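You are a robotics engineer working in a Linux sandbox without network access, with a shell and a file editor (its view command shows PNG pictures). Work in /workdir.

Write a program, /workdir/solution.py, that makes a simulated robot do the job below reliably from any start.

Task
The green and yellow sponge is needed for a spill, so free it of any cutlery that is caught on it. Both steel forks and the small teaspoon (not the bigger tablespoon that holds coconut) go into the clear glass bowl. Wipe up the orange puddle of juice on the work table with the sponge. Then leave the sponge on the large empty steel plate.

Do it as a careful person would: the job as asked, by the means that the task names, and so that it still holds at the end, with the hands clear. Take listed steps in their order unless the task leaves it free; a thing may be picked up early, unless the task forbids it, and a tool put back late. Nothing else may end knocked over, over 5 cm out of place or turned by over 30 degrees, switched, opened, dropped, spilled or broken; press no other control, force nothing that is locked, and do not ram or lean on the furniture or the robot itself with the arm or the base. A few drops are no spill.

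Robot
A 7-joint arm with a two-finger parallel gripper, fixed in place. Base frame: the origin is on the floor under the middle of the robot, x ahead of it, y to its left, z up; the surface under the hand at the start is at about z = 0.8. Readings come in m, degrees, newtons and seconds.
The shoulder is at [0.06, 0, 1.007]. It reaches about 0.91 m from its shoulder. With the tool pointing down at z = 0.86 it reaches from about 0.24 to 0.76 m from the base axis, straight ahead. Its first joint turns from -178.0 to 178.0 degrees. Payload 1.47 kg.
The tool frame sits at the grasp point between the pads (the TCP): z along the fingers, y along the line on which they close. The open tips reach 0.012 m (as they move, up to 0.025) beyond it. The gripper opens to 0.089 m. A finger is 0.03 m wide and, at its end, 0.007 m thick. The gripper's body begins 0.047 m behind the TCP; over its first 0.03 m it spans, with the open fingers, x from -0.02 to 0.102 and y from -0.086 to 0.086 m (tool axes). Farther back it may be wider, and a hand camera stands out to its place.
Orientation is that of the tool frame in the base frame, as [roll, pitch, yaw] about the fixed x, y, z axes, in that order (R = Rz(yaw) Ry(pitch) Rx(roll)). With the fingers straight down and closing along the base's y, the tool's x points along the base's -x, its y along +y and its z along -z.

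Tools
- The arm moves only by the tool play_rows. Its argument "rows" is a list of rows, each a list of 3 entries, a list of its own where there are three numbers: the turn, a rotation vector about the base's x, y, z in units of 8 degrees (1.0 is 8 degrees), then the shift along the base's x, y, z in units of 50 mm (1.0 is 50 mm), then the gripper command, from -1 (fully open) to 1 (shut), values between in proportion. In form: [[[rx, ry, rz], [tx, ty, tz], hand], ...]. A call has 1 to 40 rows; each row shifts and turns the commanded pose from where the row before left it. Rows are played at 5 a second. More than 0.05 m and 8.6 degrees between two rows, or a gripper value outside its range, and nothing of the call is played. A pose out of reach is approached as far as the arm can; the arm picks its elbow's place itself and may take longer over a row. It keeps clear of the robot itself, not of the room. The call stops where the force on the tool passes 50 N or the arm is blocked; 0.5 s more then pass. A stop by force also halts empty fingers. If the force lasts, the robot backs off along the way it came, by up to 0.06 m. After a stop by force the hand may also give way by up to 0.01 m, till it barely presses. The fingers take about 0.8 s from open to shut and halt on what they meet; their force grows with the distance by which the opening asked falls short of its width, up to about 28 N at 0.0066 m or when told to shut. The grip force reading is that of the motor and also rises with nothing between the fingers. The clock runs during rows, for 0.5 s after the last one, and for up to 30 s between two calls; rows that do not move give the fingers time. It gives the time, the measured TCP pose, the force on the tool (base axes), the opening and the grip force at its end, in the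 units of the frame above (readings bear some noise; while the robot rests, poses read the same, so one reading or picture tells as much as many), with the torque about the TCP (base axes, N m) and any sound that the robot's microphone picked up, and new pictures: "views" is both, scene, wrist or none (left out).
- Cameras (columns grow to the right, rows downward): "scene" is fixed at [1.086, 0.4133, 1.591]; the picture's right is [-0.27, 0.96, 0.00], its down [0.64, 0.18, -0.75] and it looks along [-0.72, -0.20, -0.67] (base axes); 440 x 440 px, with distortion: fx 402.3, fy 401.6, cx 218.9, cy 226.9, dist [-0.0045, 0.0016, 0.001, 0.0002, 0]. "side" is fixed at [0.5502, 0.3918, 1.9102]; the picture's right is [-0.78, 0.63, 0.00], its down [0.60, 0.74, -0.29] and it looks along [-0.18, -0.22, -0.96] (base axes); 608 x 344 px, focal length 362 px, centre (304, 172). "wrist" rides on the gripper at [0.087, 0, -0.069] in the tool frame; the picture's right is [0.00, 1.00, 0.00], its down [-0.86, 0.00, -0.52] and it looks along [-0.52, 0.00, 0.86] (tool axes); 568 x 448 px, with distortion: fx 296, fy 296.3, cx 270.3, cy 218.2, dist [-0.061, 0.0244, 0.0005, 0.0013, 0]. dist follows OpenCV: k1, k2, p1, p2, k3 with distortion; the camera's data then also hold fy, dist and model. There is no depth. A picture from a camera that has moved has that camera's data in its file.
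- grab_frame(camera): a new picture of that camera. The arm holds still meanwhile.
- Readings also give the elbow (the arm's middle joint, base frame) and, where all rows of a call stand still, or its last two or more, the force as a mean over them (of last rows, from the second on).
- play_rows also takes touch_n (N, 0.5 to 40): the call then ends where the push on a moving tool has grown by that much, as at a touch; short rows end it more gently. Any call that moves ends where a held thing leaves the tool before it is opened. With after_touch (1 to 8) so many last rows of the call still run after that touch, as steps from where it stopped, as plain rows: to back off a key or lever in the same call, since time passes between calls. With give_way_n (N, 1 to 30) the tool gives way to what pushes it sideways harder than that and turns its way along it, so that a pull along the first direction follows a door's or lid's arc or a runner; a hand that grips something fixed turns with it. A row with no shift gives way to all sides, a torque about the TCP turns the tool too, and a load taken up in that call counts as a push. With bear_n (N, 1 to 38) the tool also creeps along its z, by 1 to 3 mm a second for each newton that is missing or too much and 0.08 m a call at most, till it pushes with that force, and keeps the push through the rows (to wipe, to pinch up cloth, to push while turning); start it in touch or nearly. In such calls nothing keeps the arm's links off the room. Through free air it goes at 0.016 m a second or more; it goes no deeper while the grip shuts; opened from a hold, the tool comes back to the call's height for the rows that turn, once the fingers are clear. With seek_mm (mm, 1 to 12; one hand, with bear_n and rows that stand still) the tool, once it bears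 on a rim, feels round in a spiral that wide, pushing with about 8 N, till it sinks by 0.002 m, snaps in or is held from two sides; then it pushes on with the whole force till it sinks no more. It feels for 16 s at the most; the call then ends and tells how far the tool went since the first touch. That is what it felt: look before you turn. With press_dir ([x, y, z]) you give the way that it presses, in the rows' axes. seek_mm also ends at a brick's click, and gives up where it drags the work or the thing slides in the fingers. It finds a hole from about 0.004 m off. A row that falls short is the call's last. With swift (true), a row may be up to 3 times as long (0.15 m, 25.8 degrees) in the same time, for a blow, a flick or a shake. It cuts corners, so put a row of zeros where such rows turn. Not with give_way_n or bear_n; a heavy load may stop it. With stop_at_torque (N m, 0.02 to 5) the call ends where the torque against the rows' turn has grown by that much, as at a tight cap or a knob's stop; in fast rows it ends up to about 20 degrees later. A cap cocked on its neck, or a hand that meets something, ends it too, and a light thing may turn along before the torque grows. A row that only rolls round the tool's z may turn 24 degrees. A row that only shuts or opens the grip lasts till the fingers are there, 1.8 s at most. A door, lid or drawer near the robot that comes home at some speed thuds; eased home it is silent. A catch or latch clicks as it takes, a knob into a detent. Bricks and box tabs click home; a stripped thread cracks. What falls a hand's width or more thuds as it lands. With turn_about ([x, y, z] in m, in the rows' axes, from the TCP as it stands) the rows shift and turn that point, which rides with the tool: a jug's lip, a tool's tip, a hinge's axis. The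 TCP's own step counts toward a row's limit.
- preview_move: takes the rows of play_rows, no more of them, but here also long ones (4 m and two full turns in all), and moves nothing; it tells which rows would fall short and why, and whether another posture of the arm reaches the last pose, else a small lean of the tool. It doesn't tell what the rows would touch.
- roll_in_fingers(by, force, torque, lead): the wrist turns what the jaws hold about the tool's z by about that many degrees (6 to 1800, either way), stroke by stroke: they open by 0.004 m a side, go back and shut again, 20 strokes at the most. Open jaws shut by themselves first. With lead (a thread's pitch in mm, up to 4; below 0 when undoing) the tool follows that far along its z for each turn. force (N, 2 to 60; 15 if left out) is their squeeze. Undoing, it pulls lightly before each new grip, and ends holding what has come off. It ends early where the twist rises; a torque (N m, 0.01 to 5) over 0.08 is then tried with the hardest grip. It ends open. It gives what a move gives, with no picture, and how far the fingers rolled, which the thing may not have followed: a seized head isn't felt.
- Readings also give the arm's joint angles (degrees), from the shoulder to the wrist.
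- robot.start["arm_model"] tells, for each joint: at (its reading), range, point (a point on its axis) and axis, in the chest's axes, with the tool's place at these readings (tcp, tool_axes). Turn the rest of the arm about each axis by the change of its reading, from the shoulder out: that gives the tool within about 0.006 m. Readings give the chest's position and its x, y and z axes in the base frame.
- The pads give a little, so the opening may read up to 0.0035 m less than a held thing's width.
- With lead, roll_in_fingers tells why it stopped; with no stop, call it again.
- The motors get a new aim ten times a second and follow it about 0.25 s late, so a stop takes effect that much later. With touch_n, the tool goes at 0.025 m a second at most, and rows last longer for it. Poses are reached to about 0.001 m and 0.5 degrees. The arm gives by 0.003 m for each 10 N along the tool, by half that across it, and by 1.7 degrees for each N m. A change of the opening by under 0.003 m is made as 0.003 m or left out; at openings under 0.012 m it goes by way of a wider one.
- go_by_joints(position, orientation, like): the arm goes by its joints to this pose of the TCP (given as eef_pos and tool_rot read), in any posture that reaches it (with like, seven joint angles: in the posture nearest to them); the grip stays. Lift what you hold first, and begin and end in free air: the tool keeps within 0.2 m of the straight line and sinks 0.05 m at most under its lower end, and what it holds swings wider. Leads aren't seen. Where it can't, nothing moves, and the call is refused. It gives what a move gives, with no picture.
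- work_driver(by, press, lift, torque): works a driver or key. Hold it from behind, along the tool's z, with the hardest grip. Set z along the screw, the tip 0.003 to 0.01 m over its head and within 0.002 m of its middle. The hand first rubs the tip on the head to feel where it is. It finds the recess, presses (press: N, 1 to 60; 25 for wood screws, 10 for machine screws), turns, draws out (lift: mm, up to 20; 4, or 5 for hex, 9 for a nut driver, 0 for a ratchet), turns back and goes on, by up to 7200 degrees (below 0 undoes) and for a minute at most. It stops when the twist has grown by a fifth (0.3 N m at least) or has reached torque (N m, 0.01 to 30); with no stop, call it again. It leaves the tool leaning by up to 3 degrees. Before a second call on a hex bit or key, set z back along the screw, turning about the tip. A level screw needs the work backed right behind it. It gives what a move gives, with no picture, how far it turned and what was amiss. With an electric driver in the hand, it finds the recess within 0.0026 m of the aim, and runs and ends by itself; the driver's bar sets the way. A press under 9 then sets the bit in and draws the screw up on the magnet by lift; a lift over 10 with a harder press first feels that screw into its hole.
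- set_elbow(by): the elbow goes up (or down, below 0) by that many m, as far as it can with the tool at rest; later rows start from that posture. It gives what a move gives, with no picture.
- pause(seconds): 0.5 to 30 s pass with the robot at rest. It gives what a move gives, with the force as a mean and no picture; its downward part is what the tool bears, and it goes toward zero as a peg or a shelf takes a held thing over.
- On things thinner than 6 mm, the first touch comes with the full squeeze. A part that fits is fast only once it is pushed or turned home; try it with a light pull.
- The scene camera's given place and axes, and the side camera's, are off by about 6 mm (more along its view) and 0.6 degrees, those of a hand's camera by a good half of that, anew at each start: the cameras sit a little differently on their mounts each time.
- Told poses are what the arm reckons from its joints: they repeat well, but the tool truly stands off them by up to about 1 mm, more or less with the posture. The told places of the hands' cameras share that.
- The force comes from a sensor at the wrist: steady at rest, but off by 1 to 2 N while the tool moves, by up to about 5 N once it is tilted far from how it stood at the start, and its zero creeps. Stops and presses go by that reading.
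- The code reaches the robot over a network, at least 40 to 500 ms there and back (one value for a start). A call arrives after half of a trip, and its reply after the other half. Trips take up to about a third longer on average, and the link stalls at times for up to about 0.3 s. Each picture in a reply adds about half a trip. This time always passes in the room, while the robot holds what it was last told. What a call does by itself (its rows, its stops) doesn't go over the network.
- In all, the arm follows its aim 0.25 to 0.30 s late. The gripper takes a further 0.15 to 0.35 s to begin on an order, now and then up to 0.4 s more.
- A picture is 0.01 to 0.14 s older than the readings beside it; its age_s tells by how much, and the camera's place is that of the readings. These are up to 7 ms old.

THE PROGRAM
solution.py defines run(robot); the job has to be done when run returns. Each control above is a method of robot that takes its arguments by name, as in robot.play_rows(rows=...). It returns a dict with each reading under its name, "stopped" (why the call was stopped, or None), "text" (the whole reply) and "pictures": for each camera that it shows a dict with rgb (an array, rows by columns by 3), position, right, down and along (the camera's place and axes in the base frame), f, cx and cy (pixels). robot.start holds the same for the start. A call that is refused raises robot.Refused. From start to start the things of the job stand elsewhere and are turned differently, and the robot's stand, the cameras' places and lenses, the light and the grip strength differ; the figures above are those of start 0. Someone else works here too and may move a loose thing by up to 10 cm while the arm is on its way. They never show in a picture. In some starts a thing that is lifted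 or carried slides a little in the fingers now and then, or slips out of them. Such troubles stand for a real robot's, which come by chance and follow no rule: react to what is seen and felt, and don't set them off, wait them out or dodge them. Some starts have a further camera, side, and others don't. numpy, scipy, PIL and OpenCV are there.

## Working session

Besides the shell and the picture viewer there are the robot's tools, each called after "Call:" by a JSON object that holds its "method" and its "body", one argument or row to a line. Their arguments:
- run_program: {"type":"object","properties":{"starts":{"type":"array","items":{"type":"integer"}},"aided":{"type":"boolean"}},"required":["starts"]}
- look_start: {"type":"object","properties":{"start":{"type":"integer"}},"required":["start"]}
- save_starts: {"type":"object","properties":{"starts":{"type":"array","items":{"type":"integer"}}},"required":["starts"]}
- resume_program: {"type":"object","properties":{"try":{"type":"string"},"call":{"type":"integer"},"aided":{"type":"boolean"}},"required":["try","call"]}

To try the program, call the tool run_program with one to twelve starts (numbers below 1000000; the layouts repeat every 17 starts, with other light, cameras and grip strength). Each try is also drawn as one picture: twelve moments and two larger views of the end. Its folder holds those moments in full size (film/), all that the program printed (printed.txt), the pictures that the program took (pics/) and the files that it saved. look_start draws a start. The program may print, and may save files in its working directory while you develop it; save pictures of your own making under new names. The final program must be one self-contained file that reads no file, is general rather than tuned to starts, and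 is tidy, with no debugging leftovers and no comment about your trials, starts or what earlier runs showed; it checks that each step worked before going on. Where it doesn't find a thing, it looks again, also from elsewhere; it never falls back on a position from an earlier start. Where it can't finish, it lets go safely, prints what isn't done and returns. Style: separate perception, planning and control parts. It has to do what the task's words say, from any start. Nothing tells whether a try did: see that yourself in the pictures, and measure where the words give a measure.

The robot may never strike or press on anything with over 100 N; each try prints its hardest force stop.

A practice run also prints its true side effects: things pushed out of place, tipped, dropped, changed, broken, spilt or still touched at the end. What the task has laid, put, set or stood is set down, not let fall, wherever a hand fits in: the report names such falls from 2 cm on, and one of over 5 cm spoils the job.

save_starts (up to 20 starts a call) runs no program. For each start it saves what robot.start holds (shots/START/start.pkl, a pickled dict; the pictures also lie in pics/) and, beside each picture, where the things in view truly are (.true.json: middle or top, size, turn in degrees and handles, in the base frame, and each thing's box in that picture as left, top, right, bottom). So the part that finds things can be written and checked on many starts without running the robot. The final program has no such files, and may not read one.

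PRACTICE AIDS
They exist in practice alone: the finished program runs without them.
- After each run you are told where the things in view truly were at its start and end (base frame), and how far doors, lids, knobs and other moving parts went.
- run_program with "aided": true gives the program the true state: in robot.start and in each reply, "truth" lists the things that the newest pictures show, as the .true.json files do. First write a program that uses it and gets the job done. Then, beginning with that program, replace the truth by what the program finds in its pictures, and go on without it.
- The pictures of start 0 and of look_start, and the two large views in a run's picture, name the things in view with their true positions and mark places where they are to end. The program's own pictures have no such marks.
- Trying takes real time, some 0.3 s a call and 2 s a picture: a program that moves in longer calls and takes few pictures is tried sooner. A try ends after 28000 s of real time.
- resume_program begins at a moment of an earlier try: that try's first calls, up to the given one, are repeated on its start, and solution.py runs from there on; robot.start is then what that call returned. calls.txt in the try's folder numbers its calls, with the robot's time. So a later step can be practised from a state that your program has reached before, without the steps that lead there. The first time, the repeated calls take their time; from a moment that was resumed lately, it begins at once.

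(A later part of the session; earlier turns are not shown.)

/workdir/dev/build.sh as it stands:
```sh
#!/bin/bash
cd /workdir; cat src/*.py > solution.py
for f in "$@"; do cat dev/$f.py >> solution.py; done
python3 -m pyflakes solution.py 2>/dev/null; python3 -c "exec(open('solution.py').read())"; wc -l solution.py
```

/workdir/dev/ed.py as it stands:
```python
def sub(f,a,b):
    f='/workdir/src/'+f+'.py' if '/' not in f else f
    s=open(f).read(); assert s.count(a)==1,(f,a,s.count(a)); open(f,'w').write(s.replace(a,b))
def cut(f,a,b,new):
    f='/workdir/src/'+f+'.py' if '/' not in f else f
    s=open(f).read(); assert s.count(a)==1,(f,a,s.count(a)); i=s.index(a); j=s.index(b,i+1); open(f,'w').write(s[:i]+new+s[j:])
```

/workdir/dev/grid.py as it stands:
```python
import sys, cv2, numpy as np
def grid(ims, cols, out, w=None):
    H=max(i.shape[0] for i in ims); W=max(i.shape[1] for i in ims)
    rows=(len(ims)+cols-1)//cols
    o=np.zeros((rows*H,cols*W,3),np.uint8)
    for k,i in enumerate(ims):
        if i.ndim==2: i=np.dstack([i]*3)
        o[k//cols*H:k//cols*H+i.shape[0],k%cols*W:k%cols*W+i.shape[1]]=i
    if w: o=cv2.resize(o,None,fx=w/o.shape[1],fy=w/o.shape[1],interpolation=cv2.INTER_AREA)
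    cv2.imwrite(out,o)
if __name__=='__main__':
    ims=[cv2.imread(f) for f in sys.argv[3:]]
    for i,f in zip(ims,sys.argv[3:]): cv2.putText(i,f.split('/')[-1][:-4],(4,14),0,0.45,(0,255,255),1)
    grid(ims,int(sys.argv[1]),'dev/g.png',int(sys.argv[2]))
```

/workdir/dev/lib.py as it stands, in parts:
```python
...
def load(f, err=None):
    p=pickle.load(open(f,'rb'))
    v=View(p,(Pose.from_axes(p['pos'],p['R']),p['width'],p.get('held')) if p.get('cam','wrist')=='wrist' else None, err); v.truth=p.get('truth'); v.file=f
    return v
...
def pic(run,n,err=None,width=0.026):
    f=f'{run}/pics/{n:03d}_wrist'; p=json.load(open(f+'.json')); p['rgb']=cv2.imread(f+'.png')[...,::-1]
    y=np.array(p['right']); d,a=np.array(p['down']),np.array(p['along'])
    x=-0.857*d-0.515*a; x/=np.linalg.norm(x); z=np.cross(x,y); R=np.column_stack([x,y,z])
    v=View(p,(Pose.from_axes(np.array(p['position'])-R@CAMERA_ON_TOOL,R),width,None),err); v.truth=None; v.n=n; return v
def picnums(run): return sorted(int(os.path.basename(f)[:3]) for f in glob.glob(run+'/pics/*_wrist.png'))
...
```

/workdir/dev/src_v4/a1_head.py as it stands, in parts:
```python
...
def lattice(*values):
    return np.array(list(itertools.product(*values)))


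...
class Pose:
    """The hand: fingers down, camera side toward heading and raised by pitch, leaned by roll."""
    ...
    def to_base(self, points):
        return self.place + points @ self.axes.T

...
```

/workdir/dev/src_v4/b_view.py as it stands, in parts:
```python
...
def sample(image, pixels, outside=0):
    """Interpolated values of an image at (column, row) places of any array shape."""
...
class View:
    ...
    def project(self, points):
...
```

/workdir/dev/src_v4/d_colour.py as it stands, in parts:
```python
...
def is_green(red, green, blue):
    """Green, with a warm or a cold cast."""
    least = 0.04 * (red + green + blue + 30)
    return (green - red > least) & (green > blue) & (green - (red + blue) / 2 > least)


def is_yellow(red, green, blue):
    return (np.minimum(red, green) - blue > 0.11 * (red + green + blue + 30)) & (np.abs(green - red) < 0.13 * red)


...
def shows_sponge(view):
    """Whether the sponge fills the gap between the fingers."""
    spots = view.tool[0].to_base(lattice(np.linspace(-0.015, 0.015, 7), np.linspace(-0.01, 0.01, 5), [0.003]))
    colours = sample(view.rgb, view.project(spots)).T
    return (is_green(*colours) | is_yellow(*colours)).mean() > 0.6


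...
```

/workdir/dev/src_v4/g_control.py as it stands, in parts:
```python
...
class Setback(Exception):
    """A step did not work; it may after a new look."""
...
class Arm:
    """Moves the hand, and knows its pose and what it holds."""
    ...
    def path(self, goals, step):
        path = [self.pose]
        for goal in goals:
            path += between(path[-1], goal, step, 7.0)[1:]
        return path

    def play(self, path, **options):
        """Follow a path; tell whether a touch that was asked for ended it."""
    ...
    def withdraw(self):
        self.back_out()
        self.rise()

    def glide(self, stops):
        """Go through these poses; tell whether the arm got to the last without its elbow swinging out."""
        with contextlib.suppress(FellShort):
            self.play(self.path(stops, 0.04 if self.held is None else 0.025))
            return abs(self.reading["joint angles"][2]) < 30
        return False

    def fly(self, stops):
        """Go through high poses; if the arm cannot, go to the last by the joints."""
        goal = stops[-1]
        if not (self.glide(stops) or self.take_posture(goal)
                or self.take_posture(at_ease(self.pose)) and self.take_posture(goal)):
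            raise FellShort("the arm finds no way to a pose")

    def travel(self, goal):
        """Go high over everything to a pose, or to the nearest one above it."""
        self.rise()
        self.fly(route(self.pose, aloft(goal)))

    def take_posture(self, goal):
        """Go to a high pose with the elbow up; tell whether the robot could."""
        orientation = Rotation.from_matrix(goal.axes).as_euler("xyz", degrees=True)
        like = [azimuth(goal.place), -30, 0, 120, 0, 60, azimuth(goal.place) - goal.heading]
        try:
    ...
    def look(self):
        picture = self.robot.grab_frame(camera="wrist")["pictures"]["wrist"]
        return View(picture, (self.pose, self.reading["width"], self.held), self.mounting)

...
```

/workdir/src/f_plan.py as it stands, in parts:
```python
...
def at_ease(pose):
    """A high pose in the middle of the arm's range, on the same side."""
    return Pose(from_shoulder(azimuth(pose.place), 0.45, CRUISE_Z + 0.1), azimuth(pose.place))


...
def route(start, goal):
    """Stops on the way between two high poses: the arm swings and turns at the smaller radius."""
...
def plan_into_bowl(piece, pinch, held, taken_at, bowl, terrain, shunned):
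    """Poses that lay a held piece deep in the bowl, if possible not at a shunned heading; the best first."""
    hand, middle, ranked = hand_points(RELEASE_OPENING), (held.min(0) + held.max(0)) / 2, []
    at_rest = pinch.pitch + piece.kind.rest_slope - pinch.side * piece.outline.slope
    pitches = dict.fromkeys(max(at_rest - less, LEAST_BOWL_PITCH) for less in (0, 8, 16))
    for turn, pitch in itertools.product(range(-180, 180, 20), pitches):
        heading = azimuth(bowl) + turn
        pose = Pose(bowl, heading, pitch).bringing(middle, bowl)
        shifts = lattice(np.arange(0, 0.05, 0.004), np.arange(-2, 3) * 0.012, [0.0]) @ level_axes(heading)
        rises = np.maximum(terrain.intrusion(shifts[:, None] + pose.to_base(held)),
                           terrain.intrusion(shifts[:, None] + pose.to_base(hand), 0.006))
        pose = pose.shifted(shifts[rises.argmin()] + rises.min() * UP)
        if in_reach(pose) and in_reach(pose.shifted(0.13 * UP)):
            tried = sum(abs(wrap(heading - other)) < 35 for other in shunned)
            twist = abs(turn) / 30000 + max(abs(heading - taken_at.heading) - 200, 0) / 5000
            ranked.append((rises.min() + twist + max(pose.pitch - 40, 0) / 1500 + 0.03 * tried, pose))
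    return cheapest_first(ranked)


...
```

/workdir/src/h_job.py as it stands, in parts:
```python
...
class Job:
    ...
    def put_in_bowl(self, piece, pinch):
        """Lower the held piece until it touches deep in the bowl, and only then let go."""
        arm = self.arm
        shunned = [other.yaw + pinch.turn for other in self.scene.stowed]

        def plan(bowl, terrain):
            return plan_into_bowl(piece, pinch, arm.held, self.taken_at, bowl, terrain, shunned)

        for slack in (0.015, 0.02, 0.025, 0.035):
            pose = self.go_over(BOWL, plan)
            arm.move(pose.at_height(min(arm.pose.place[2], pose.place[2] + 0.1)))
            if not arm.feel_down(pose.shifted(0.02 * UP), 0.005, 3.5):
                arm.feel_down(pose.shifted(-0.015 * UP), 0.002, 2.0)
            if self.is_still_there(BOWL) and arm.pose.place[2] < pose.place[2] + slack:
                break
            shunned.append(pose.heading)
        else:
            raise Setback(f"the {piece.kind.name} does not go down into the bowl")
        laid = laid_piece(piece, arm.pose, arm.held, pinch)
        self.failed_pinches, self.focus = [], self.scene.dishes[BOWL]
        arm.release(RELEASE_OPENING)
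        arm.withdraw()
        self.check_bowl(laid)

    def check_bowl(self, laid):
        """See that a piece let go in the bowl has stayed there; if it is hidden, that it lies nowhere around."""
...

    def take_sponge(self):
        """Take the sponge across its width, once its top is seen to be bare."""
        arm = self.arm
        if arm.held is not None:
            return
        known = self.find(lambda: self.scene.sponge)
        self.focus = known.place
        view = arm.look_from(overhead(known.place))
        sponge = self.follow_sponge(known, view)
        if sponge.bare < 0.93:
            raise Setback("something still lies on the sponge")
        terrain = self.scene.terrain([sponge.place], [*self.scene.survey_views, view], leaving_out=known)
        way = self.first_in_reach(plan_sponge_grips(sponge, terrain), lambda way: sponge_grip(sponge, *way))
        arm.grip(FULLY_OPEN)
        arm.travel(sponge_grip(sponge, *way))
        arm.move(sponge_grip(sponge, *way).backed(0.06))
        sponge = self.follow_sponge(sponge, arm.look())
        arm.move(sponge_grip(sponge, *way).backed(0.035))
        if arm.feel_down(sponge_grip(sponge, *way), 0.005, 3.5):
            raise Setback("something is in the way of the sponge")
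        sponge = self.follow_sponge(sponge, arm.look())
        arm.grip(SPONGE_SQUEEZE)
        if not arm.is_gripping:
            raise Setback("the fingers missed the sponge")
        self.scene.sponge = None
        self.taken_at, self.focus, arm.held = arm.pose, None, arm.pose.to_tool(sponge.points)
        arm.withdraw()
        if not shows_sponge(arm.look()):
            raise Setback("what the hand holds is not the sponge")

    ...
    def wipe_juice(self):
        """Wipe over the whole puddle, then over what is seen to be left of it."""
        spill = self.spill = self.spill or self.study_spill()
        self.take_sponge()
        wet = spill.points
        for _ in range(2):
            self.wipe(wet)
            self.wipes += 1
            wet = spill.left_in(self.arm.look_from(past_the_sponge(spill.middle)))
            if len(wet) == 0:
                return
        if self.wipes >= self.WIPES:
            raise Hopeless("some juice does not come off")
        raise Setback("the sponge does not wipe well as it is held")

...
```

```bash
cd /workdir && cp -r src dev/src_v5 && cat > /tmp/e.py <<'E'
exec(open('/workdir/dev/ed.py').read())
cut('g_control','    def fly(self, stops):','    def travel(self, goal):','''    def fly(self, stops):
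        """Go through high poses; if the arm cannot, go to the last by the joints, or set out anew once unwound."""
        goal = stops[-1]
        if not (self.glide(stops) or self.take_posture(goal)):
            self.unwind()
            if not self.take_posture(goal):
                self.play(self.path(route(self.pose, goal), 0.025))

    def unwind(self):
        """Bring the joints back to the middle of their ranges."""
        goal = at_ease(self.pose)
        if not self.take_posture(goal):
            self.glide([goal])
            self.take_posture(goal)

''')
sub('f_plan','itertools.product(range(-180, 180, 20), pitches)','itertools.product(range(-160, 161, 20), pitches)')
sub('h_job','''    def take_sponge(self):
        """Take the sponge across its width, once its top is seen to be bare."""
        arm = self.arm
        if arm.held is not None:
            return
''','''    def hold_sponge(self):
        """Take the sponge if the hand is empty, and see that it is between the fingers."""
        if self.arm.held is None:
            self.take_sponge()
        if not shows_sponge(self.arm.look()):
            raise Setback("what the hand holds is not the sponge")

    def take_sponge(self):
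        """Take the sponge across its width, once its top is seen to be bare."""
        arm = self.arm
''')
sub('h_job','''        arm.withdraw()
        if not shows_sponge(arm.look()):
            raise Setback("what the hand holds is not the sponge")
''','''        arm.withdraw()
''')
sub('h_job','''        self.take_sponge()
        wet = spill.points''','''        self.hold_sponge()
        wet = spill.points''')
sub('h_job','''        self.take_sponge()
        for _ in range(4):''','''        self.hold_sponge()
        for _ in range(4):''')
E
python3 /tmp/e.py; awk 'length>120{print FILENAME": "FNR}' src/*.py
cat > dev/t77.py <<'E'
exec(open('/workdir/dev/lib.py').read())
def share(view):
    spots = view.tool[0].to_base(lattice(np.linspace(-0.015, 0.015, 7), np.linspace(-0.01, 0.01, 5), [0.003]))
    c = sample(view.rgb, view.project(spots)).T
    return round(float((is_green(*c) | is_yellow(*c)).mean()),2)
out=[]
for run in sorted(glob.glob('runs/03[067]_*')):
    ns=picnums(run)
    if len(ns)>4: out.append((run[-5:],share(pic(run,ns[-3]))))
print(out)
out=[]
for f in sorted(glob.glob('runs/02[3489]*/p*_wipejuice.pkl')): out.append(share(load(f)))
print(len(out),sorted(out)[:10])
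print('fork held', share(pic('runs/037_start61216',248)))
E
python3 dev/t77.py
cat > dev/probe.py <<'E'

def run(robot):
    arm = Arm(robot); arm.finger_command = 1.0; arm.held = np.zeros((1, 3))
    def st(tag):
        p = arm.pose; print(tag, arm.reading['t'], p.place.round(3), round(p.heading), round(p.pitch), arm.reading['joint angles'], arm.reading['elbow'][2], arm.reading['width'])
    st('start')
    for goal in (Pose(np.array([0.363, 0.468, 0.826]), 242), Pose(np.array([0.592, 0.05, 1.02]), -177.5, 25), Pose(np.array([0.363, 0.468, 0.826]), 237),
                 Pose(np.array([0.53, -0.03, 1.02]), -144, 33), Pose(np.array([0.59, 0.03, 1.02]), 162, 33), Pose(np.array([0.363, -0.02, 1.036]), -4, 31), Pose(np.array([0.363, 0.468, 0.826]), 233)):
        try: arm.travel(goal); st('ok')
        except Setback as e: st(str(e))
E
dev/build.sh probe
```

```text
[('40001', 1.0), ('40002', 1.0), ('40003', 1.0), ('40004', 1.0), ('40005', 1.0), ('40006', 1.0), ('40007', 1.0), ('40008', 1.0), ('40009', 0.0), ('40010', 1.0), ('40011', 1.0), ('40012', 1.0), ('50014', 1.0), ('50015', 1.0), ('50016', 1.0), ('50017', 1.0), ('50018', 1.0), ('50019', 1.0), ('50020', 1.0), ('50021', 1.0), ('50022', 1.0), ('50023', 1.0), ('50024', 1.0), ('50025', 1.0), ('50026', 1.0), ('50027', 1.0), ('50028', 1.0), ('50029', 1.0), ('50030', 1.0), ('61202', 1.0), ('61205', 1.0), ('61208', 1.0), ('61211', 1.0), ('61213', 1.0), ('61215', 1.0), ('61216', 0.0)]
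36 [1.0, 1.0, 1.0, 1.0, 1.0, 1.0, 1.0, 1.0, 1.0, 1.0]
fork held 0.0
1873 solution.py
```

Call:
{"method": "resume_program", "body": {
  "try": "037_start61216",
  "call": 109
}}

```text
start 61216: the program ran to its end; ended at 350 s after 10 calls; force stops 0; side effects: sponge was laid on the spill, not wiped over it; picture: runs/044_start61216/film.png
truly, at the start (base frame, m): fork middle [0.293, 0.333, 0.838], turned -45.0 degrees; glass mixing bowl middle [0.617, 0.024, 0.844], turned 74.0 degrees; teaspoon middle [0.269, 0.303, 0.838], turned -45.0 degrees; fork middle [0.364, 0.47, 0.811], turned 62.0 degrees; sponge middle [0.276, 0.318, 0.816]; draining plate middle [0.184, 0.667, 0.809], turned 141.0 degrees
truly, at the end (base frame, m): fork middle [0.648, 0.001, 0.858], turned 143.0 degrees; glass mixing bowl middle [0.617, 0.024, 0.844], turned 74.0 degrees; teaspoon middle [0.587, 0.029, 0.839], turned -55.0 degrees; fork middle [0.424, 0.347, 0.811], turned 135.0 degrees; sponge middle [0.276, 0.318, 0.816]; draining plate middle [0.184, 0.667, 0.809], turned 141.0 degrees; lid latch middle [0.543, 0.451, 0.904], slid to 0.0 (shut 0.0, open 0.009); grinder jar middle [0.594, 0.399, 0.856], turned -45.0 degrees; jar spindle middle [0.61, 0.383, 0.831], turned to -0.0 degrees (shut 0.0, open 360.0); grinder jar lid middle [0.459, 0.672, 0.823], turned -45.0 degrees; pulse button middle [0.36, 0.758, 0.874], slid to -0.0 (shut 0.0, open 0.004); coconut slice middle [0.673, 0.28, 0.806], turned -56.0 degrees
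truly, parts that move: jar spindle turns from 0 (shut) to 360 (open) degrees: -0 at the start, -0 to -0 on the way, -0 at the end; lid latch slides from 0 (shut) to 9 (open) mm: 0 at the start, 0 to 0 on the way, 0 at the end; pulse button slides from 0 (shut) to 4 (open) mm: -0 at the start, -0 to -0 on the way, -0 at the end; speed dial turns from 0 (shut) to 135 (open) degrees: 0 at the start, 0 to 0 on the way, 0 at the end; drive coupler turns from 0 (shut) to 360 (open) degrees: -0 at the start, -0 to -0 on the way, -0 at the end
start 300.6 [0.374 0.432 1.02 ] -101 1 [175.0, -31.0, -103.1, 92.0, -30.6, 82.5, 175.5] 1.2521 0.008
what the hand held has slipped out 304.9 [0.35  0.4   1.068] -26 0 [161.7, -37.6, -81.2, 94.8, -37.6, 91.4, 107.8] 1.2442 0.0
what the hand held has slipped out 312.5 [0.592 0.05  1.018] 183 25 [158.4, -71.3, -71.3, 44.3, -74.5, 138.6, -147.5] 1.1172 0.0
what the hand held has slipped out 317.7 [0.352 0.451 1.02 ] 237 0 [175.4, -46.1, -88.7, 90.9, -46.2, 90.1, -149.7] 1.211 0.0
what the hand held has slipped out 326.4 [0.512 0.131 1.02 ] -19 22 [65.0, -17.4, -39.2, 127.0, -32.5, 54.6, 61.3] 1.2989 0.0
what the hand held has slipped out 333.4 [0.59 0.03 1.02] 162 33 [164.6, -64.9, -100.0, 23.4, -48.8, 137.0, -140.8] 1.1229 0.0
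what the hand held has slipped out 341.1 [ 0.363 -0.02   1.034] -4 31 [23.0, -67.6, -20.0, 161.2, -31.0, 56.4, 24.8] 1.1641 0.0
what the hand held has slipped out 349.9 [0.283 0.344 1.021] 233 0 [140.2, -42.5, -63.0, 119.5, -37.4, 84.2, -143.9] 1.2389 0.0
```

```bash
cd /workdir && sed -i 's/; arm.held = np.zeros((1, 3))//' dev/probe.py && dev/build.sh probe
```

```text
1873 solution.py
```

Call:
{"method": "resume_program", "body": {
  "try": "037_start61216",
  "call": 109
}}

```text
start 61216: the program ran to its end; ended at 415 s after 34 calls; force stops 0; side effects: fork is still touched; sponge was laid on the spill, not wiped over it; picture: runs/045_start61216/film.png
truly, at the start (base frame, m): fork middle [0.293, 0.333, 0.838], turned -45.0 degrees; glass mixing bowl middle [0.617, 0.024, 0.844], turned 74.0 degrees; teaspoon middle [0.269, 0.303, 0.838], turned -45.0 degrees; fork middle [0.364, 0.47, 0.811], turned 62.0 degrees; sponge middle [0.276, 0.318, 0.816]; draining plate middle [0.184, 0.667, 0.809], turned 141.0 degrees
truly, at the end (base frame, m): fork middle [0.648, 0.001, 0.858], turned 143.0 degrees; glass mixing bowl middle [0.617, 0.024, 0.844], turned 74.0 degrees; teaspoon middle [0.587, 0.029, 0.839], turned -55.0 degrees; fork middle [0.364, 0.469, 1.001], turned 53.0 degrees; sponge middle [0.276, 0.318, 0.816]; draining plate middle [0.184, 0.667, 0.809], turned 141.0 degrees; lid latch middle [0.543, 0.451, 0.904], slid to 0.0 (shut 0.0, open 0.009); grinder jar middle [0.594, 0.399, 0.856], turned -45.0 degrees; grinder jar lid middle [0.459, 0.672, 0.823], turned -45.0 degrees; jar spindle middle [0.61, 0.383, 0.831], turned to -0.0 degrees (shut 0.0, open 360.0); pulse button middle [0.36, 0.758, 0.874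], slid to -0.0 (shut 0.0, open 0.004); speed dial middle [0.318, 0.792, 0.868], turned to 0.0 degrees (shut 0.0, open 135.0); drive coupler middle [0.403, 0.856, 0.954], turned to -0.0 degrees (shut 0.0, open 360.0); cumin bowl middle [0.629, 0.679, 0.811], turned -45.0 degrees; mixer grinder middle [0.401, 0.855, 0.876], turned -45.0 degrees; coconut slice middle [0.673, 0.28, 0.806], turned -56.0 degrees
truly, parts that move: jar spindle turns from 0 (shut) to 360 (open) degrees: -0 at the start, -0 to -0 on the way, -0 at the end; lid latch slides from 0 (shut) to 9 (open) mm: 0 at the start, 0 to 0 on the way, 0 at the end; pulse button slides from 0 (shut) to 4 (open) mm: -0 at the start, -0 to -0 on the way, -0 at the end; speed dial turns from 0 (shut) to 135 (open) degrees: 0 at the start, 0 to 0 on the way, 0 at the end; drive coupler turns from 0 (shut) to 360 (open) degrees: -0 at the start, -0 to -0 on the way, -0 at the end
start 300.5 [0.374 0.432 1.02 ] -101 1 [175.6, -30.8, -103.9, 91.7, -30.2, 82.6, 175.3] 1.2521 0.008
ok 314.8 [0.363 0.468 1.02 ] -118 0 [72.2, 16.4, -18.1, 88.3, 5.3, 76.1, 171.3] 1.274 0.008
ok 325.6 [0.592 0.05  1.02 ] 183 25 [1.9, 39.8, 6.3, 50.5, -2.5, 114.9, -175.7] 1.1989 0.008
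ok 330.6 [0.363 0.467 1.02 ] 237 0 [20.8, 20.9, 44.5, 87.6, -14.6, 77.8, -170.2] 1.2669 0.008
ok 351.7 [ 0.53 -0.03  1.02] -144 33 [17.5, 23.7, -16.0, 79.0, -12.0, 105.7, 144.9] 1.2551 0.008
ok 375.7 [0.59  0.03  1.019] 162 33 [-12.6, 54.3, 36.1, 31.8, -12.6, 128.3, -149.5] 1.143 0.008
ok 391.1 [ 0.364 -0.02   1.036] -4 31 [-3.7, -63.2, 0.1, 162.2, -0.3, 50.0, 0.4] 1.186 0.008
ok 415.0 [0.363 0.468 1.02 ] 233 0 [32.6, 17.8, 29.4, 88.0, -8.7, 76.5, -170.4] 1.2721 0.008
```

```bash
cd /workdir && dev/build.sh && cp solution.py dev/final_v4.py && tail -3 solution.py
```

```text
1863 solution.py
                         (sponge, "leave the sponge on the plate")):
        if trouble is not None:
            print(f"Not done: {aim} ({trouble}).")
```

Call:
{"method": "run_program", "body": {
  "starts": [61216,70022,70039,70007,70009,70010,70012,70013,70015,70016,70018,70020]
}}

```text
start 61216: the program ran to its end; ended at 495 s after 180 calls; force stops 0; side effects: none; picture: runs/046_start61216/film.png
truly, at the start (base frame, m): fork middle [0.293, 0.333, 0.838], turned -45.0 degrees; glass mixing bowl middle [0.617, 0.024, 0.844], turned 74.0 degrees; teaspoon middle [0.269, 0.303, 0.838], turned -45.0 degrees; fork middle [0.364, 0.47, 0.811], turned 62.0 degrees; sponge middle [0.276, 0.318, 0.816]; draining plate middle [0.184, 0.667, 0.809], turned 141.0 degrees
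truly, at the end (base frame, m): fork middle [0.655, 0.029, 0.858], turned -177.0 degrees; glass mixing bowl middle [0.617, 0.024, 0.844], turned 75.0 degrees; teaspoon middle [0.586, 0.028, 0.838], turned -53.0 degrees; fork middle [0.58, 0.023, 0.862], turned -21.0 degrees; sponge middle [0.183, 0.665, 0.82]; draining plate middle [0.184, 0.667, 0.809], turned 141.0 degrees; kitchen scale tare button middle [0.043, 0.758, 0.819], slid to -0.0 (shut 0.0, open 0.002); pulse button middle [0.36, 0.758, 0.874], slid to -0.0 (shut 0.0, open 0.004); speed dial middle [0.318, 0.792, 0.868], turned to 0.0 degrees (shut 0.0, open 135.0); drive coupler middle [0.403, 0.856, 0.954], turned to -0.0 degrees (shut 0.0, open 360.0); kitchen scale middle [0.06, 0.859, 0.809], turned -42.0 degrees; grinder jar lid middle [0.459, 0.672, 0.823], turned -45.0 degrees; mixer grinder middle [0.401, 0.855, 0.876], turned -45.0 degrees; lid latch middle [0.543, 0.451, 0.904], slid to 0.0 (shut 0.0, open 0.009)
truly, parts that move: jar spindle turns from 0 (shut) to 360 (open) degrees: -0 at the start, -0 to -0 on the way, -0 at the end; lid latch slides from 0 (shut) to 9 (open) mm: 0 at the start, 0 to 0 on the way, 0 at the end; pulse button slides from 0 (shut) to 4 (open) mm: -0 at the start, -0 to -0 on the way, -0 at the end; speed dial turns from 0 (shut) to 135 (open) degrees: 0 at the start, 0 to 0 on the way, 0 at the end; drive coupler turns from 0 (shut) to 360 (open) degrees: -0 at the start, -0 to -0 on the way, -0 at the end; kitchen scale tare button slides from 0 (shut) to 2 (open) mm: -0 at the start, -0 to -0 on the way, -0 at the end

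start 70022: the program ran to its end; ended at 367 s after 145 calls; force stops 0; side effects: none; picture: runs/046_start70022/film.png
truly, at the start (base frame, m): fork middle [0.294, 0.333, 0.838], turned -45.0 degrees; glass mixing bowl middle [0.617, 0.024, 0.844], turned 74.0 degrees; teaspoon middle [0.269, 0.303, 0.838], turned -45.0 degrees; fork middle [0.364, 0.47, 0.811], turned 62.0 degrees; sponge middle [0.276, 0.318, 0.816]; draining plate middle [0.185, 0.667, 0.809], turned 141.0 degrees; lid latch middle [0.543, 0.451, 0.904], slid to 0.0 (shut 0.0, open 0.009); grinder jar middle [0.594, 0.399, 0.856], turned -45.0 degrees; jar spindle middle [0.61, 0.383, 0.831], turned to -0.0 degrees (shut 0.0, open 360.0); pulse button middle [0.36, 0.757, 0.874], slid to -0.0 (shut 0.0, open 0.004); grinder jar lid middle [0.46, 0.672, 0.823], turned -45.0 degrees
truly, at the end (base frame, m): fork middle [0.655, 0.031, 0.858], turned -175.0 degrees; glass mixing bowl middle [0.617, 0.024, 0.844], turned 74.0 degrees; teaspoon middle [0.601, 0.038, 0.834], turned -70.0 degrees; fork middle [0.614, 0.058, 0.866], turned -116.0 degrees; sponge middle [0.184, 0.667, 0.82]; draining plate middle [0.185, 0.667, 0.809], turned 141.0 degrees; pulse button middle [0.36, 0.757, 0.874], slid to -0.0 (shut 0.0, open 0.004); kitchen scale tare button middle [0.043, 0.758, 0.819], slid to -0.0 (shut 0.0, open 0.002); speed dial middle [0.318, 0.792, 0.868], turned to 0.0 degrees (shut 0.0, open 135.0); drive coupler middle [0.403, 0.856, 0.954], turned to -0.0 degrees (shut 0.0, open 360.0); kitchen scale middle [0.06, 0.859, 0.809], turned -42.0 degrees; grinder jar lid middle [0.46, 0.672, 0.823], turned -45.0 degrees; mixer grinder middle [0.402, 0.854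, 0.876], turned -45.0 degrees; lid latch middle [0.543, 0.451, 0.904], slid to 0.0 (shut 0.0, open 0.009)
truly, parts that move: lid latch slides from 0 (shut) to 9 (open) mm: 0 at the start, 0 to 0 on the way, 0 at the end; jar spindle turns from 0 (shut) to 360 (open) degrees: -0 at the start, -0 to -0 on the way, -0 at the end; pulse button slides from 0 (shut) to 4 (open) mm: -0 at the start, -0 to -0 on the way, -0 at the end; speed dial turns from 0 (shut) to 135 (open) degrees: 0 at the start, 0 to 0 on the way, 0 at the end; kitchen scale tare button slides from 0 (shut) to 2 (open) mm: -0 at the start, -0 to -0 on the way, -0 at the end; drive coupler turns from 0 (shut) to 360 (open) degrees: -0 at the start, -0 to -0 on the way, -0 at the end

start 70039: the program ran to its end; ended at 365 s after 150 calls; force stops 0; side effects: none; picture: runs/046_start70039/film.png
truly, at the start (base frame, m): fork middle [0.293, 0.333, 0.838], turned -45.0 degrees; glass mixing bowl middle [0.617, 0.024, 0.844], turned 74.0 degrees; teaspoon middle [0.269, 0.303, 0.838], turned -45.0 degrees; fork middle [0.364, 0.47, 0.811], turned 62.0 degrees; sponge middle [0.276, 0.318, 0.816]; draining plate middle [0.184, 0.667, 0.809], turned 141.0 degrees
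truly, at the end (base frame, m): fork middle [0.646, -0.002, 0.858], turned 143.0 degrees; glass mixing bowl middle [0.616, 0.024, 0.844], turned 74.0 degrees; teaspoon middle [0.63, 0.04, 0.835], turned -160.0 degrees; fork middle [0.612, 0.064, 0.864], turned -119.0 degrees; sponge middle [0.182, 0.663, 0.82]; draining plate middle [0.184, 0.667, 0.809], turned 141.0 degrees; kitchen scale tare button middle [0.043, 0.758, 0.819], slid to -0.0 (shut 0.0, open 0.002); pulse button middle [0.36, 0.758, 0.874], slid to -0.0 (shut 0.0, open 0.004); speed dial middle [0.318, 0.792, 0.868], turned to 0.0 degrees (shut 0.0, open 135.0); drive coupler middle [0.403, 0.856, 0.954], turned to -0.0 degrees (shut 0.0, open 360.0); kitchen scale middle [0.06, 0.859, 0.809], turned -42.0 degrees; grinder jar lid middle [0.459, 0.672, 0.823], turned -45.0 degrees; mixer grinder middle [0.401, 0.855, 0.876], turned -45.0 degrees; lid latch middle [0.543, 0.451, 0.904], slid to 0.0 (shut 0.0, open 0.009)
truly, parts that move: kitchen scale tare button slides from 0 (shut) to 2 (open) mm: -0 at the start, -0 to -0 on the way, -0 at the end; pulse button slides from 0 (shut) to 4 (open) mm: -0 at the start, -0 to -0 on the way, -0 at the end; speed dial turns from 0 (shut) to 135 (open) degrees: 0 at the start, 0 to 0 on the way, 0 at the end; drive coupler turns from 0 (shut) to 360 (open) degrees: -0 at the start, -0 to -0 on the way, -0 at the end; lid latch slides from 0 (shut) to 9 (open) mm: 0 at the start, 0 to 0 on the way, 0 at the end; jar spindle turns from 0 (shut) to 360 (open) degrees: -0 at the start, -0 to -0 on the way, -0 at the end

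start 70007: the program ran to its end; ended at 370 s after 155 calls; force stops 0; side effects: none; picture: runs/046_start70007/film.png
truly, at the start (base frame, m): fork middle [0.364, 0.333, 0.838], turned -45.0 degrees; glass mixing bowl middle [0.663, 0.007, 0.844], turned 34.0 degrees; teaspoon middle [0.34, 0.303, 0.838], turned -45.0 degrees; fork middle [0.592, 0.535, 0.811], turned -119.0 degrees; sponge middle [0.347, 0.318, 0.816]; draining plate middle [0.338, 0.564, 0.809], turned -126.0 degrees
truly, at the end (base frame, m): fork middle [0.7, 0.02, 0.858], turned -160.0 degrees; glass mixing bowl middle [0.663, 0.007, 0.844], turned 34.0 degrees; teaspoon middle [0.649, 0.025, 0.835], turned -84.0 degrees; fork middle [0.686, -0.023, 0.867], turned 162.0 degrees; sponge middle [0.337, 0.56, 0.82]; draining plate middle [0.338, 0.564, 0.809], turned -126.0 degrees; lid latch middle [0.614, 0.451, 0.904], slid to 0.0 (shut 0.0, open 0.009); pulse button middle [0.43, 0.758, 0.874], slid to -0.0 (shut 0.0, open 0.004); speed dial middle [0.389, 0.792, 0.868], turned to 0.0 degrees (shut 0.0, open 135.0); grinder jar lid middle [0.53, 0.672, 0.823], turned -45.0 degrees; kitchen scale tare button middle [0.114, 0.758, 0.819], slid to -0.0 (shut 0.0, open 0.002); drive coupler middle [0.473, 0.856, 0.954], turned to -0.0 degrees (shut 0.0, open 360.0); grinder jar middle [0.665, 0.399, 0.856], turned -45.0 degrees; mixer grinder middle [0.472, 0.855, 0.876], turned -45.0 degrees; jar spindle middle [0.681, 0.383, 0.831], turned to -0.0 degrees (shut 0.0, open 360.0)
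truly, parts that move: lid latch slides from 0 (shut) to 9 (open) mm: 0 at the start, 0 to 0 on the way, 0 at the end; jar spindle turns from 0 (shut) to 360 (open) degrees: -0 at the start, -0 to -0 on the way, -0 at the end; pulse button slides from 0 (shut) to 4 (open) mm: -0 at the start, -0 to -0 on the way, -0 at the end; speed dial turns from 0 (shut) to 135 (open) degrees: 0 at the start, 0 to 0 on the way, 0 at the end; kitchen scale tare button slides from 0 (shut) to 2 (open) mm: -0 at the start, -0 to -0 on the way, -0 at the end; drive coupler turns from 0 (shut) to 360 (open) degrees: -0 at the start, -0 to -0 on the way, -0 at the end

start 70009: the program ran to its end; ended at 349 s after 152 calls; force stops 0; side effects: none; picture: runs/046_start70009/film.png
truly, at the start (base frame, m): fork middle [0.364, 0.333, 0.838], turned -45.0 degrees; glass mixing bowl middle [0.606, 0.179, 0.844], turned 46.0 degrees; teaspoon middle [0.34, 0.303, 0.838], turned -45.0 degrees; fork middle [0.456, 0.261, 0.811], turned 46.0 degrees; sponge middle [0.347, 0.318, 0.816]; draining plate middle [0.297, 0.651, 0.809], turned -45.0 degrees; lid latch middle [0.614, 0.451, 0.904], slid to 0.0 (shut 0.0, open 0.009)
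truly, at the end (base frame, m): fork middle [0.643, 0.19, 0.859], turned -162.0 degrees; glass mixing bowl middle [0.606, 0.179, 0.844], turned 46.0 degrees; teaspoon middle [0.607, 0.157, 0.834], turned 121.0 degrees; fork middle [0.628, 0.156, 0.865], turned 159.0 degrees; sponge middle [0.298, 0.646, 0.82]; draining plate middle [0.297, 0.651, 0.809], turned -45.0 degrees; pulse button middle [0.431, 0.757, 0.874], slid to -0.0 (shut 0.0, open 0.004); speed dial middle [0.389, 0.792, 0.868], turned to 0.0 degrees (shut 0.0, open 135.0); kitchen scale tare button middle [0.114, 0.758, 0.819], slid to -0.0 (shut 0.0, open 0.002); grinder jar lid middle [0.53, 0.672, 0.823], turned -45.0 degrees; drive coupler middle [0.474, 0.856, 0.954], turned to -0.0 degrees (shut 0.0, open 360.0); lid latch middle [0.614, 0.451, 0.904], slid to 0.0 (shut 0.0, open 0.009); mixer grinder middle [0.473, 0.854, 0.876], turned -45.0 degrees; kitchen scale middle [0.131, 0.859, 0.809], turned -42.0 degrees
truly, parts that move: lid latch slides from 0 (shut) to 9 (open) mm: 0 at the start, 0 to 0 on the way, 0 at the end; jar spindle turns from 0 (shut) to 360 (open) degrees: -0 at the start, -0 to -0 on the way, -0 at the end; pulse button slides from 0 (shut) to 4 (open) mm: -0 at the start, -0 to -0 on the way, -0 at the end; speed dial turns from 0 (shut) to 135 (open) degrees: 0 at the start, 0 to 0 on the way, 0 at the end; kitchen scale tare button slides from 0 (shut) to 2 (open) mm: -0 at the start, -0 to -0 on the way, -0 at the end; drive coupler turns from 0 (shut) to 360 (open) degrees: -0 at the start, -0 to -0 on the way, -0 at the end

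start 70010: the program ran to its end; ended at 384 s after 156 calls; force stops 0; side effects: none; picture: runs/046_start70010/film.png
truly, at the start (base frame, m): fork middle [0.364, 0.262, 0.838], turned -45.0 degrees; glass mixing bowl middle [0.636, 0.042, 0.844], turned -52.0 degrees; teaspoon middle [0.34, 0.232, 0.838], turned -45.0 degrees; fork middle [0.448, 0.16, 0.811], turned 85.0 degrees; sponge middle [0.347, 0.247, 0.816]; draining plate middle [0.297, 0.58, 0.809], turned -45.0 degrees
truly, at the end (base frame, m): fork middle [0.675, 0.042, 0.859], turned -176.0 degrees; glass mixing bowl middle [0.636, 0.042, 0.844], turned -52.0 degrees; teaspoon middle [0.61, 0.054, 0.837], turned -64.0 degrees; fork middle [0.6, 0.029, 0.862], turned 42.0 degrees; sponge middle [0.297, 0.582, 0.82]; draining plate middle [0.297, 0.58, 0.809], turned -45.0 degrees; pulse button middle [0.43, 0.687, 0.874], slid to -0.0 (shut 0.0, open 0.004); speed dial middle [0.389, 0.721, 0.868], turned to 0.0 degrees (shut 0.0, open 135.0); kitchen scale tare button middle [0.114, 0.688, 0.819], slid to -0.0 (shut 0.0, open 0.002); grinder jar lid middle [0.53, 0.601, 0.823], turned -45.0 degrees; drive coupler middle [0.473, 0.785, 0.954], turned to -0.0 degrees (shut 0.0, open 360.0); lid latch middle [0.614, 0.381, 0.904], slid to 0.0 (shut 0.0, open 0.009); mixer grinder middle [0.472, 0.784, 0.876], turned -45.0 degrees; kitchen scale middle [0.131, 0.788, 0.809], turned -42.0 degrees
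truly, parts that move: kitchen scale tare button slides from 0 (shut) to 2 (open) mm: -0 at the start, -0 to -0 on the way, -0 at the end; pulse button slides from 0 (shut) to 4 (open) mm: -0 at the start, -0 to -0 on the way, -0 at the end; speed dial turns from 0 (shut) to 135 (open) degrees: 0 at the start, 0 to 0 on the way, 0 at the end; drive coupler turns from 0 (shut) to 360 (open) degrees: -0 at the start, -0 to -0 on the way, -0 at the end; lid latch slides from 0 (shut) to 9 (open) mm: 0 at the start, 0 to 0 on the way, 0 at the end; jar spindle turns from 0 (shut) to 360 (open) degrees: -0 at the start, -0 to -0 on the way, -0 at the end

start 70012: the program ran to its end; ended at 346 s after 152 calls; force stops 0; side effects: none; picture: runs/046_start70012/film.png
truly, at the start (base frame, m): fork middle [0.364, 0.333, 0.838], turned -45.0 degrees; glass mixing bowl middle [0.651, 0.071, 0.844], turned -145.0 degrees; teaspoon middle [0.34, 0.303, 0.838], turned -45.0 degrees; fork middle [0.635, 0.288, 0.811], turned -47.0 degrees; sponge middle [0.347, 0.318, 0.816]; draining plate middle [0.404, 0.511, 0.809], turned -138.0 degrees
truly, at the end (base frame, m): fork middle [0.69, 0.071, 0.859], turned -177.0 degrees; glass mixing bowl middle [0.651, 0.071, 0.844], turned -145.0 degrees; teaspoon middle [0.623, 0.075, 0.837], turned -47.0 degrees; fork middle [0.655, 0.094, 0.866], turned -110.0 degrees; sponge middle [0.407, 0.512, 0.82]; draining plate middle [0.404, 0.511, 0.809], turned -138.0 degrees; lid latch middle [0.614, 0.451, 0.904], slid to 0.0 (shut 0.0, open 0.009); grinder jar middle [0.665, 0.399, 0.856], turned -45.0 degrees; grinder jar lid middle [0.53, 0.672, 0.823], turned -45.0 degrees; jar spindle middle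 [0.681, 0.383, 0.831], turned to -0.0 degrees (shut 0.0, open 360.0); speed dial middle [0.389, 0.792, 0.868], turned to 0.0 degrees (shut 0.0, open 135.0); drive coupler middle [0.474, 0.856, 0.954], turned to -0.0 degrees (shut 0.0, open 360.0)
truly, parts that move: lid latch slides from 0 (shut) to 9 (open) mm: 0 at the start, 0 to 0 on the way, 0 at the end; jar spindle turns from 0 (shut) to 360 (open) degrees: -0 at the start, -0 to -0 on the way, -0 at the end; speed dial turns from 0 (shut) to 135 (open) degrees: 0 at the start, 0 to 0 on the way, 0 at the end; pulse button slides from 0 (shut) to 4 (open) mm: -0 at the start, -0 to -0 on the way, -0 at the end; kitchen scale tare button slides from 0 (shut) to 2 (open) mm: -0 at the start, -0 to -0 on the way, -0 at the end; drive coupler turns from 0 (shut) to 360 (open) degrees: -0 at the start, -0 to -0 on the way, -0 at the end

start 70013: the program ran to its end; ended at 362 s after 155 calls; force stops 0; side effects: none; picture: runs/046_start70013/film.png
truly, at the start (base frame, m): fork middle [0.393, -0.023, 0.838], turned -90.0 degrees; glass mixing bowl middle [0.408, -0.423, 0.844], turned 157.0 degrees; teaspoon middle [0.355, -0.026, 0.838], turned -90.0 degrees; fork middle [0.561, 0.075, 0.811], turned -159.0 degrees; sponge middle [0.37, -0.02, 0.816]; draining plate middle [0.549, 0.282, 0.809], turned 105.0 degrees
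truly, at the end (base frame, m): fork middle [0.443, -0.442, 0.859], turned 151.0 degrees; glass mixing bowl middle [0.408, -0.423, 0.844], turned 157.0 degrees; teaspoon middle [0.385, -0.406, 0.838], turned -79.0 degrees; fork middle [0.378, -0.445, 0.862], turned 56.0 degrees; sponge middle [0.55, 0.283, 0.82]; draining plate middle [0.549, 0.282, 0.809], turned 105.0 degrees; kitchen scale tare button middle [0.517, 0.455, 0.819], slid to -0.0 (shut 0.0, open 0.002); pulse button middle [0.74, 0.231, 0.874], slid to -0.0 (shut 0.0, open 0.004); speed dial middle [0.735, 0.285, 0.868], turned to 0.0 degrees (shut 0.0, open 135.0); kitchen scale middle [0.6, 0.515, 0.809], turned -87.0 degrees; grinder jar lid middle [0.75, 0.1, 0.823], turned -90.0 degrees; drive coupler middle [0.84, 0.27, 0.954], turned to -0.0 degrees (shut 0.0, open 360.0); mixer grinder middle [0.838, 0.27, 0.876], turned -90.0 degrees; lid latch middle [0.653, -0.115, 0.904], slid to 0.0 (shut 0.0, open 0.009)
truly, parts that move: jar spindle turns from 0 (shut) to 360 (open) degrees: -0 at the start, -0 to -0 on the way, -0 at the end; lid latch slides from 0 (shut) to 9 (open) mm: 0 at the start, 0 to 0 on the way, 0 at the end; pulse button slides from 0 (shut) to 4 (open) mm: -0 at the start, -0 to -0 on the way, -0 at the end; drive coupler turns from 0 (shut) to 360 (open) degrees: -0 at the start, -0 to -0 on the way, -0 at the end; speed dial turns from 0 (shut) to 135 (open) degrees: 0 at the start, 0 to 0 on the way, 0 at the end; kitchen scale tare button slides from 0 (shut) to 2 (open) mm: -0 at the start, -0 to -0 on the way, -0 at the end

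start 70015: the program ran to its end; ended at 373 s after 161 calls; force stops 0; side effects: none; picture: runs/046_start70015/film.png
truly, at the start (base frame, m): fork middle [0.393, 0.028, 0.838], turned -90.0 degrees; glass mixing bowl middle [0.286, -0.41, 0.844], turned 90.0 degrees; teaspoon middle [0.355, 0.024, 0.838], turned -90.0 degrees; fork middle [0.47, -0.157, 0.811], turned 126.0 degrees; sponge middle [0.37, 0.03, 0.816]; draining plate middle [0.53, 0.282, 0.809], turned -85.0 degrees; lid latch middle [0.653, -0.065, 0.904], slid to 0.0 (shut 0.0, open 0.009); grinder jar middle [0.652, -0.138, 0.856], turned -90.0 degrees; coconut slice middle [0.624, -0.278, 0.806], turned -101.0 degrees; jar spindle middle [0.652, -0.161, 0.831], turned to -0.0 degrees (shut 0.0, open 360.0); coconut slice middle [0.629, -0.289, 0.811], turned -102.0 degrees; coconut slice middle [0.64, -0.289, 0.808], turned -101.0 degrees; tablespoon middle [0.621, -0.345, 0.809], turned -101.0 degrees
truly, at the end (base frame, m): fork middle [0.322, -0.424, 0.858], turned 159.0 degrees; glass mixing bowl middle [0.286, -0.41, 0.844], turned 90.0 degrees; teaspoon middle [0.271, -0.426, 0.834], turned 75.0 degrees; fork middle [0.29, -0.439, 0.865], turned 117.0 degrees; sponge middle [0.528, 0.281, 0.82]; draining plate middle [0.53, 0.282, 0.809], turned -85.0 degrees; pulse button middle [0.74, 0.281, 0.874], slid to -0.0 (shut 0.0, open 0.004); speed dial middle [0.735, 0.335, 0.868], turned to 0.0 degrees (shut 0.0, open 135.0); kitchen scale tare button middle [0.517, 0.506, 0.819], slid to -0.0 (shut 0.0, open 0.002); grinder jar lid middle [0.75, 0.15, 0.823], turned -90.0 degrees; lid latch middle [0.653, -0.065, 0.904], slid to 0.0 (shut 0.0, open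 0.009); kitchen scale middle [0.6, 0.565, 0.809], turned -87.0 degrees; mixer grinder middle [0.838, 0.32, 0.876], turned -90.0 degrees
truly, parts that move: lid latch slides from 0 (shut) to 9 (open) mm: 0 at the start, 0 to 0 on the way, 0 at the end; jar spindle turns from 0 (shut) to 360 (open) degrees: -0 at the start, -0 to -0 on the way, -0 at the end; pulse button slides from 0 (shut) to 4 (open) mm: -0 at the start, -0 to -0 on the way, -0 at the end; speed dial turns from 0 (shut) to 135 (open) degrees: 0 at the start, 0 to 0 on the way, 0 at the end; kitchen scale tare button slides from 0 (shut) to 2 (open) mm: -0 at the start, -0 to -0 on the way, -0 at the end; drive coupler turns from 0 (shut) to 360 (open) degrees: -0 at the start, -0 to -0 on the way, -0 at the end

start 70016: the program ran to its end; ended at 360 s after 153 calls; force stops 0; side effects: none; picture: runs/046_start70016/film.png
truly, at the start (base frame, m): fork middle [0.393, -0.023, 0.838], turned -90.0 degrees; glass mixing bowl middle [0.305, -0.284, 0.844], turned -24.0 degrees; teaspoon middle [0.355, -0.026, 0.838], turned -90.0 degrees; fork middle [0.509, -0.016, 0.811], turned -114.0 degrees; sponge middle [0.37, -0.02, 0.816]; draining plate middle [0.527, 0.223, 0.809], turned 91.0 degrees
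truly, at the end (base frame, m): fork middle [0.33, -0.315, 0.859], turned 133.0 degrees; glass mixing bowl middle [0.305, -0.284, 0.844], turned -24.0 degrees; teaspoon middle [0.316, -0.267, 0.835], turned -146.0 degrees; fork middle [0.283, -0.312, 0.866], turned 85.0 degrees; sponge middle [0.526, 0.223, 0.82]; draining plate middle [0.527, 0.223, 0.809], turned 91.0 degrees; pulse button middle [0.74, 0.231, 0.874], slid to -0.0 (shut 0.0, open 0.004); speed dial middle [0.735, 0.285, 0.868], turned to 0.0 degrees (shut 0.0, open 135.0); kitchen scale tare button middle [0.517, 0.455, 0.819], slid to -0.0 (shut 0.0, open 0.002); lid latch middle [0.653, -0.115, 0.904], slid to 0.0 (shut 0.0, open 0.009); grinder jar lid middle [0.75, 0.1, 0.823], turned -90.0 degrees; kitchen scale middle [0.6, 0.515, 0.809], turned -87.0 degrees; mixer grinder middle [0.838, 0.27, 0.876], turned -90.0 degrees
truly, parts that move: kitchen scale tare button slides from 0 (shut) to 2 (open) mm: -0 at the start, -0 to -0 on the way, -0 at the end; speed dial turns from 0 (shut) to 135 (open) degrees: 0 at the start, 0 to 0 on the way, 0 at the end; pulse button slides from 0 (shut) to 4 (open) mm: -0 at the start, -0 to -0 on the way, -0 at the end; lid latch slides from 0 (shut) to 9 (open) mm: 0 at the start, 0 to 0 on the way, 0 at the end; drive coupler turns from 0 (shut) to 360 (open) degrees: -0 at the start, -0 to -0 on the way, -0 at the end; jar spindle turns from 0 (shut) to 360 (open) degrees: -0 at the start, -0 to -0 on the way, -0 at the end

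start 70018: the program ran to its end; ended at 317 s after 144 calls; force stops 0; side effects: none; picture: runs/046_start70018/film.png
truly, at the start (base frame, m): fork middle [0.329, 0.297, 0.838], turned -45.0 degrees; glass mixing bowl middle [0.629, -0.039, 0.844], turned -71.0 degrees; teaspoon middle [0.304, 0.268, 0.838], turned -45.0 degrees; fork middle [0.432, 0.448, 0.811], turned 119.0 degrees; sponge middle [0.311, 0.283, 0.816]; draining plate middle [0.276, 0.669, 0.809], turned -44.0 degrees; kitchen scale tare button middle [0.078, 0.723, 0.819], slid to -0.0 (shut 0.0, open 0.002); kitchen scale middle [0.095, 0.824, 0.809], turned -42.0 degrees
truly, at the end (base frame, m): fork middle [0.655, -0.067, 0.858], turned 137.0 degrees; glass mixing bowl middle [0.629, -0.039, 0.844], turned -71.0 degrees; teaspoon middle [0.645, -0.037, 0.834], turned -159.0 degrees; fork middle [0.667, -0.023, 0.862], turned -178.0 degrees; sponge middle [0.273, 0.653, 0.82]; draining plate middle [0.276, 0.669, 0.809], turned -44.0 degrees; pulse button middle [0.395, 0.722, 0.874], slid to -0.0 (shut 0.0, open 0.004); speed dial middle [0.353, 0.757, 0.868], turned to 0.0 degrees (shut 0.0, open 135.0); kitchen scale tare button middle [0.078, 0.723, 0.819], slid to -0.0 (shut 0.0, open 0.002); drive coupler middle [0.438, 0.82, 0.954], turned to -0.0 degrees (shut 0.0, open 360.0); grinder jar lid middle [0.495, 0.637, 0.823], turned -45.0 degrees; mixer grinder middle [0.437, 0.819, 0.876], turned -45.0 degrees; kitchen scale middle [0.095, 0.824, 0.809], turned -42.0 degrees; lid latch middle [0.578, 0.416, 0.904], slid to 0.0 (shut 0.0, open 0.009)
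truly, parts that move: kitchen scale tare button slides from 0 (shut) to 2 (open) mm: -0 at the start, -0 to -0 on the way, -0 at the end; pulse button slides from 0 (shut) to 4 (open) mm: -0 at the start, -0 to -0 on the way, -0 at the end; speed dial turns from 0 (shut) to 135 (open) degrees: 0 at the start, 0 to 0 on the way, 0 at the end; drive coupler turns from 0 (shut) to 360 (open) degrees: -0 at the start, -0 to -0 on the way, -0 at the end; lid latch slides from 0 (shut) to 9 (open) mm: 0 at the start, 0 to 0 on the way, 0 at the end; jar spindle turns from 0 (shut) to 360 (open) degrees: -0 at the start, -0 to -0 on the way, -0 at the end

start 70020: the program ran to its end; ended at 333 s after 145 calls; force stops 0; side effects: none; picture: runs/046_start70020/film.png
truly, at the start (base frame, m): fork middle [0.393, -0.023, 0.838], turned -90.0 degrees; glass mixing bowl middle [0.309, -0.444, 0.844], turned -128.0 degrees; teaspoon middle [0.355, -0.026, 0.838], turned -90.0 degrees; fork middle [0.502, 0.027, 0.811], turned 83.0 degrees; sponge middle [0.37, -0.02, 0.816]; draining plate middle [0.57, 0.25, 0.809], turned -90.0 degrees
truly, at the end (base frame, m): fork middle [0.328, -0.478, 0.858], turned 120.0 degrees; glass mixing bowl middle [0.309, -0.444, 0.844], turned -128.0 degrees; teaspoon middle [0.326, -0.448, 0.835], turned -179.0 degrees; fork middle [0.347, -0.443, 0.862], turned 164.0 degrees; sponge middle [0.569, 0.251, 0.82]; draining plate middle [0.57, 0.25, 0.809], turned -90.0 degrees; pulse button middle [0.74, 0.231, 0.874], slid to -0.0 (shut 0.0, open 0.004); speed dial middle [0.735, 0.285, 0.868], turned to 0.0 degrees (shut 0.0, open 135.0); kitchen scale tare button middle [0.517, 0.455, 0.819], slid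 to -0.0 (shut 0.0, open 0.002); grinder jar lid middle [0.75, 0.1, 0.823], turned -90.0 degrees; drive coupler middle [0.84, 0.27, 0.954], turned to -0.0 degrees (shut 0.0, open 360.0); lid latch middle [0.653, -0.115, 0.904], slid to 0.0 (shut 0.0, open 0.009); mixer grinder middle [0.838, 0.27, 0.876], turned -90.0 degrees; kitchen scale middle [0.6, 0.515, 0.809], turned -87.0 degrees
truly, parts that move: jar spindle turns from 0 (shut) to 360 (open) degrees: -0 at the start, -0 to -0 on the way, -0 at the end; lid latch slides from 0 (shut) to 9 (open) mm: 0 at the start, 0 to 0 on the way, 0 at the end; pulse button slides from 0 (shut) to 4 (open) mm: -0 at the start, -0 to -0 on the way, -0 at the end; drive coupler turns from 0 (shut) to 360 (open) degrees: -0 at the start, -0 to -0 on the way, -0 at the end; speed dial turns from 0 (shut) to 135 (open) degrees: 0 at the start, 0 to 0 on the way, 0 at the end; kitchen scale tare button slides from 0 (shut) to 2 (open) mm: -0 at the start, -0 to -0 on the way, -0 at the end
```

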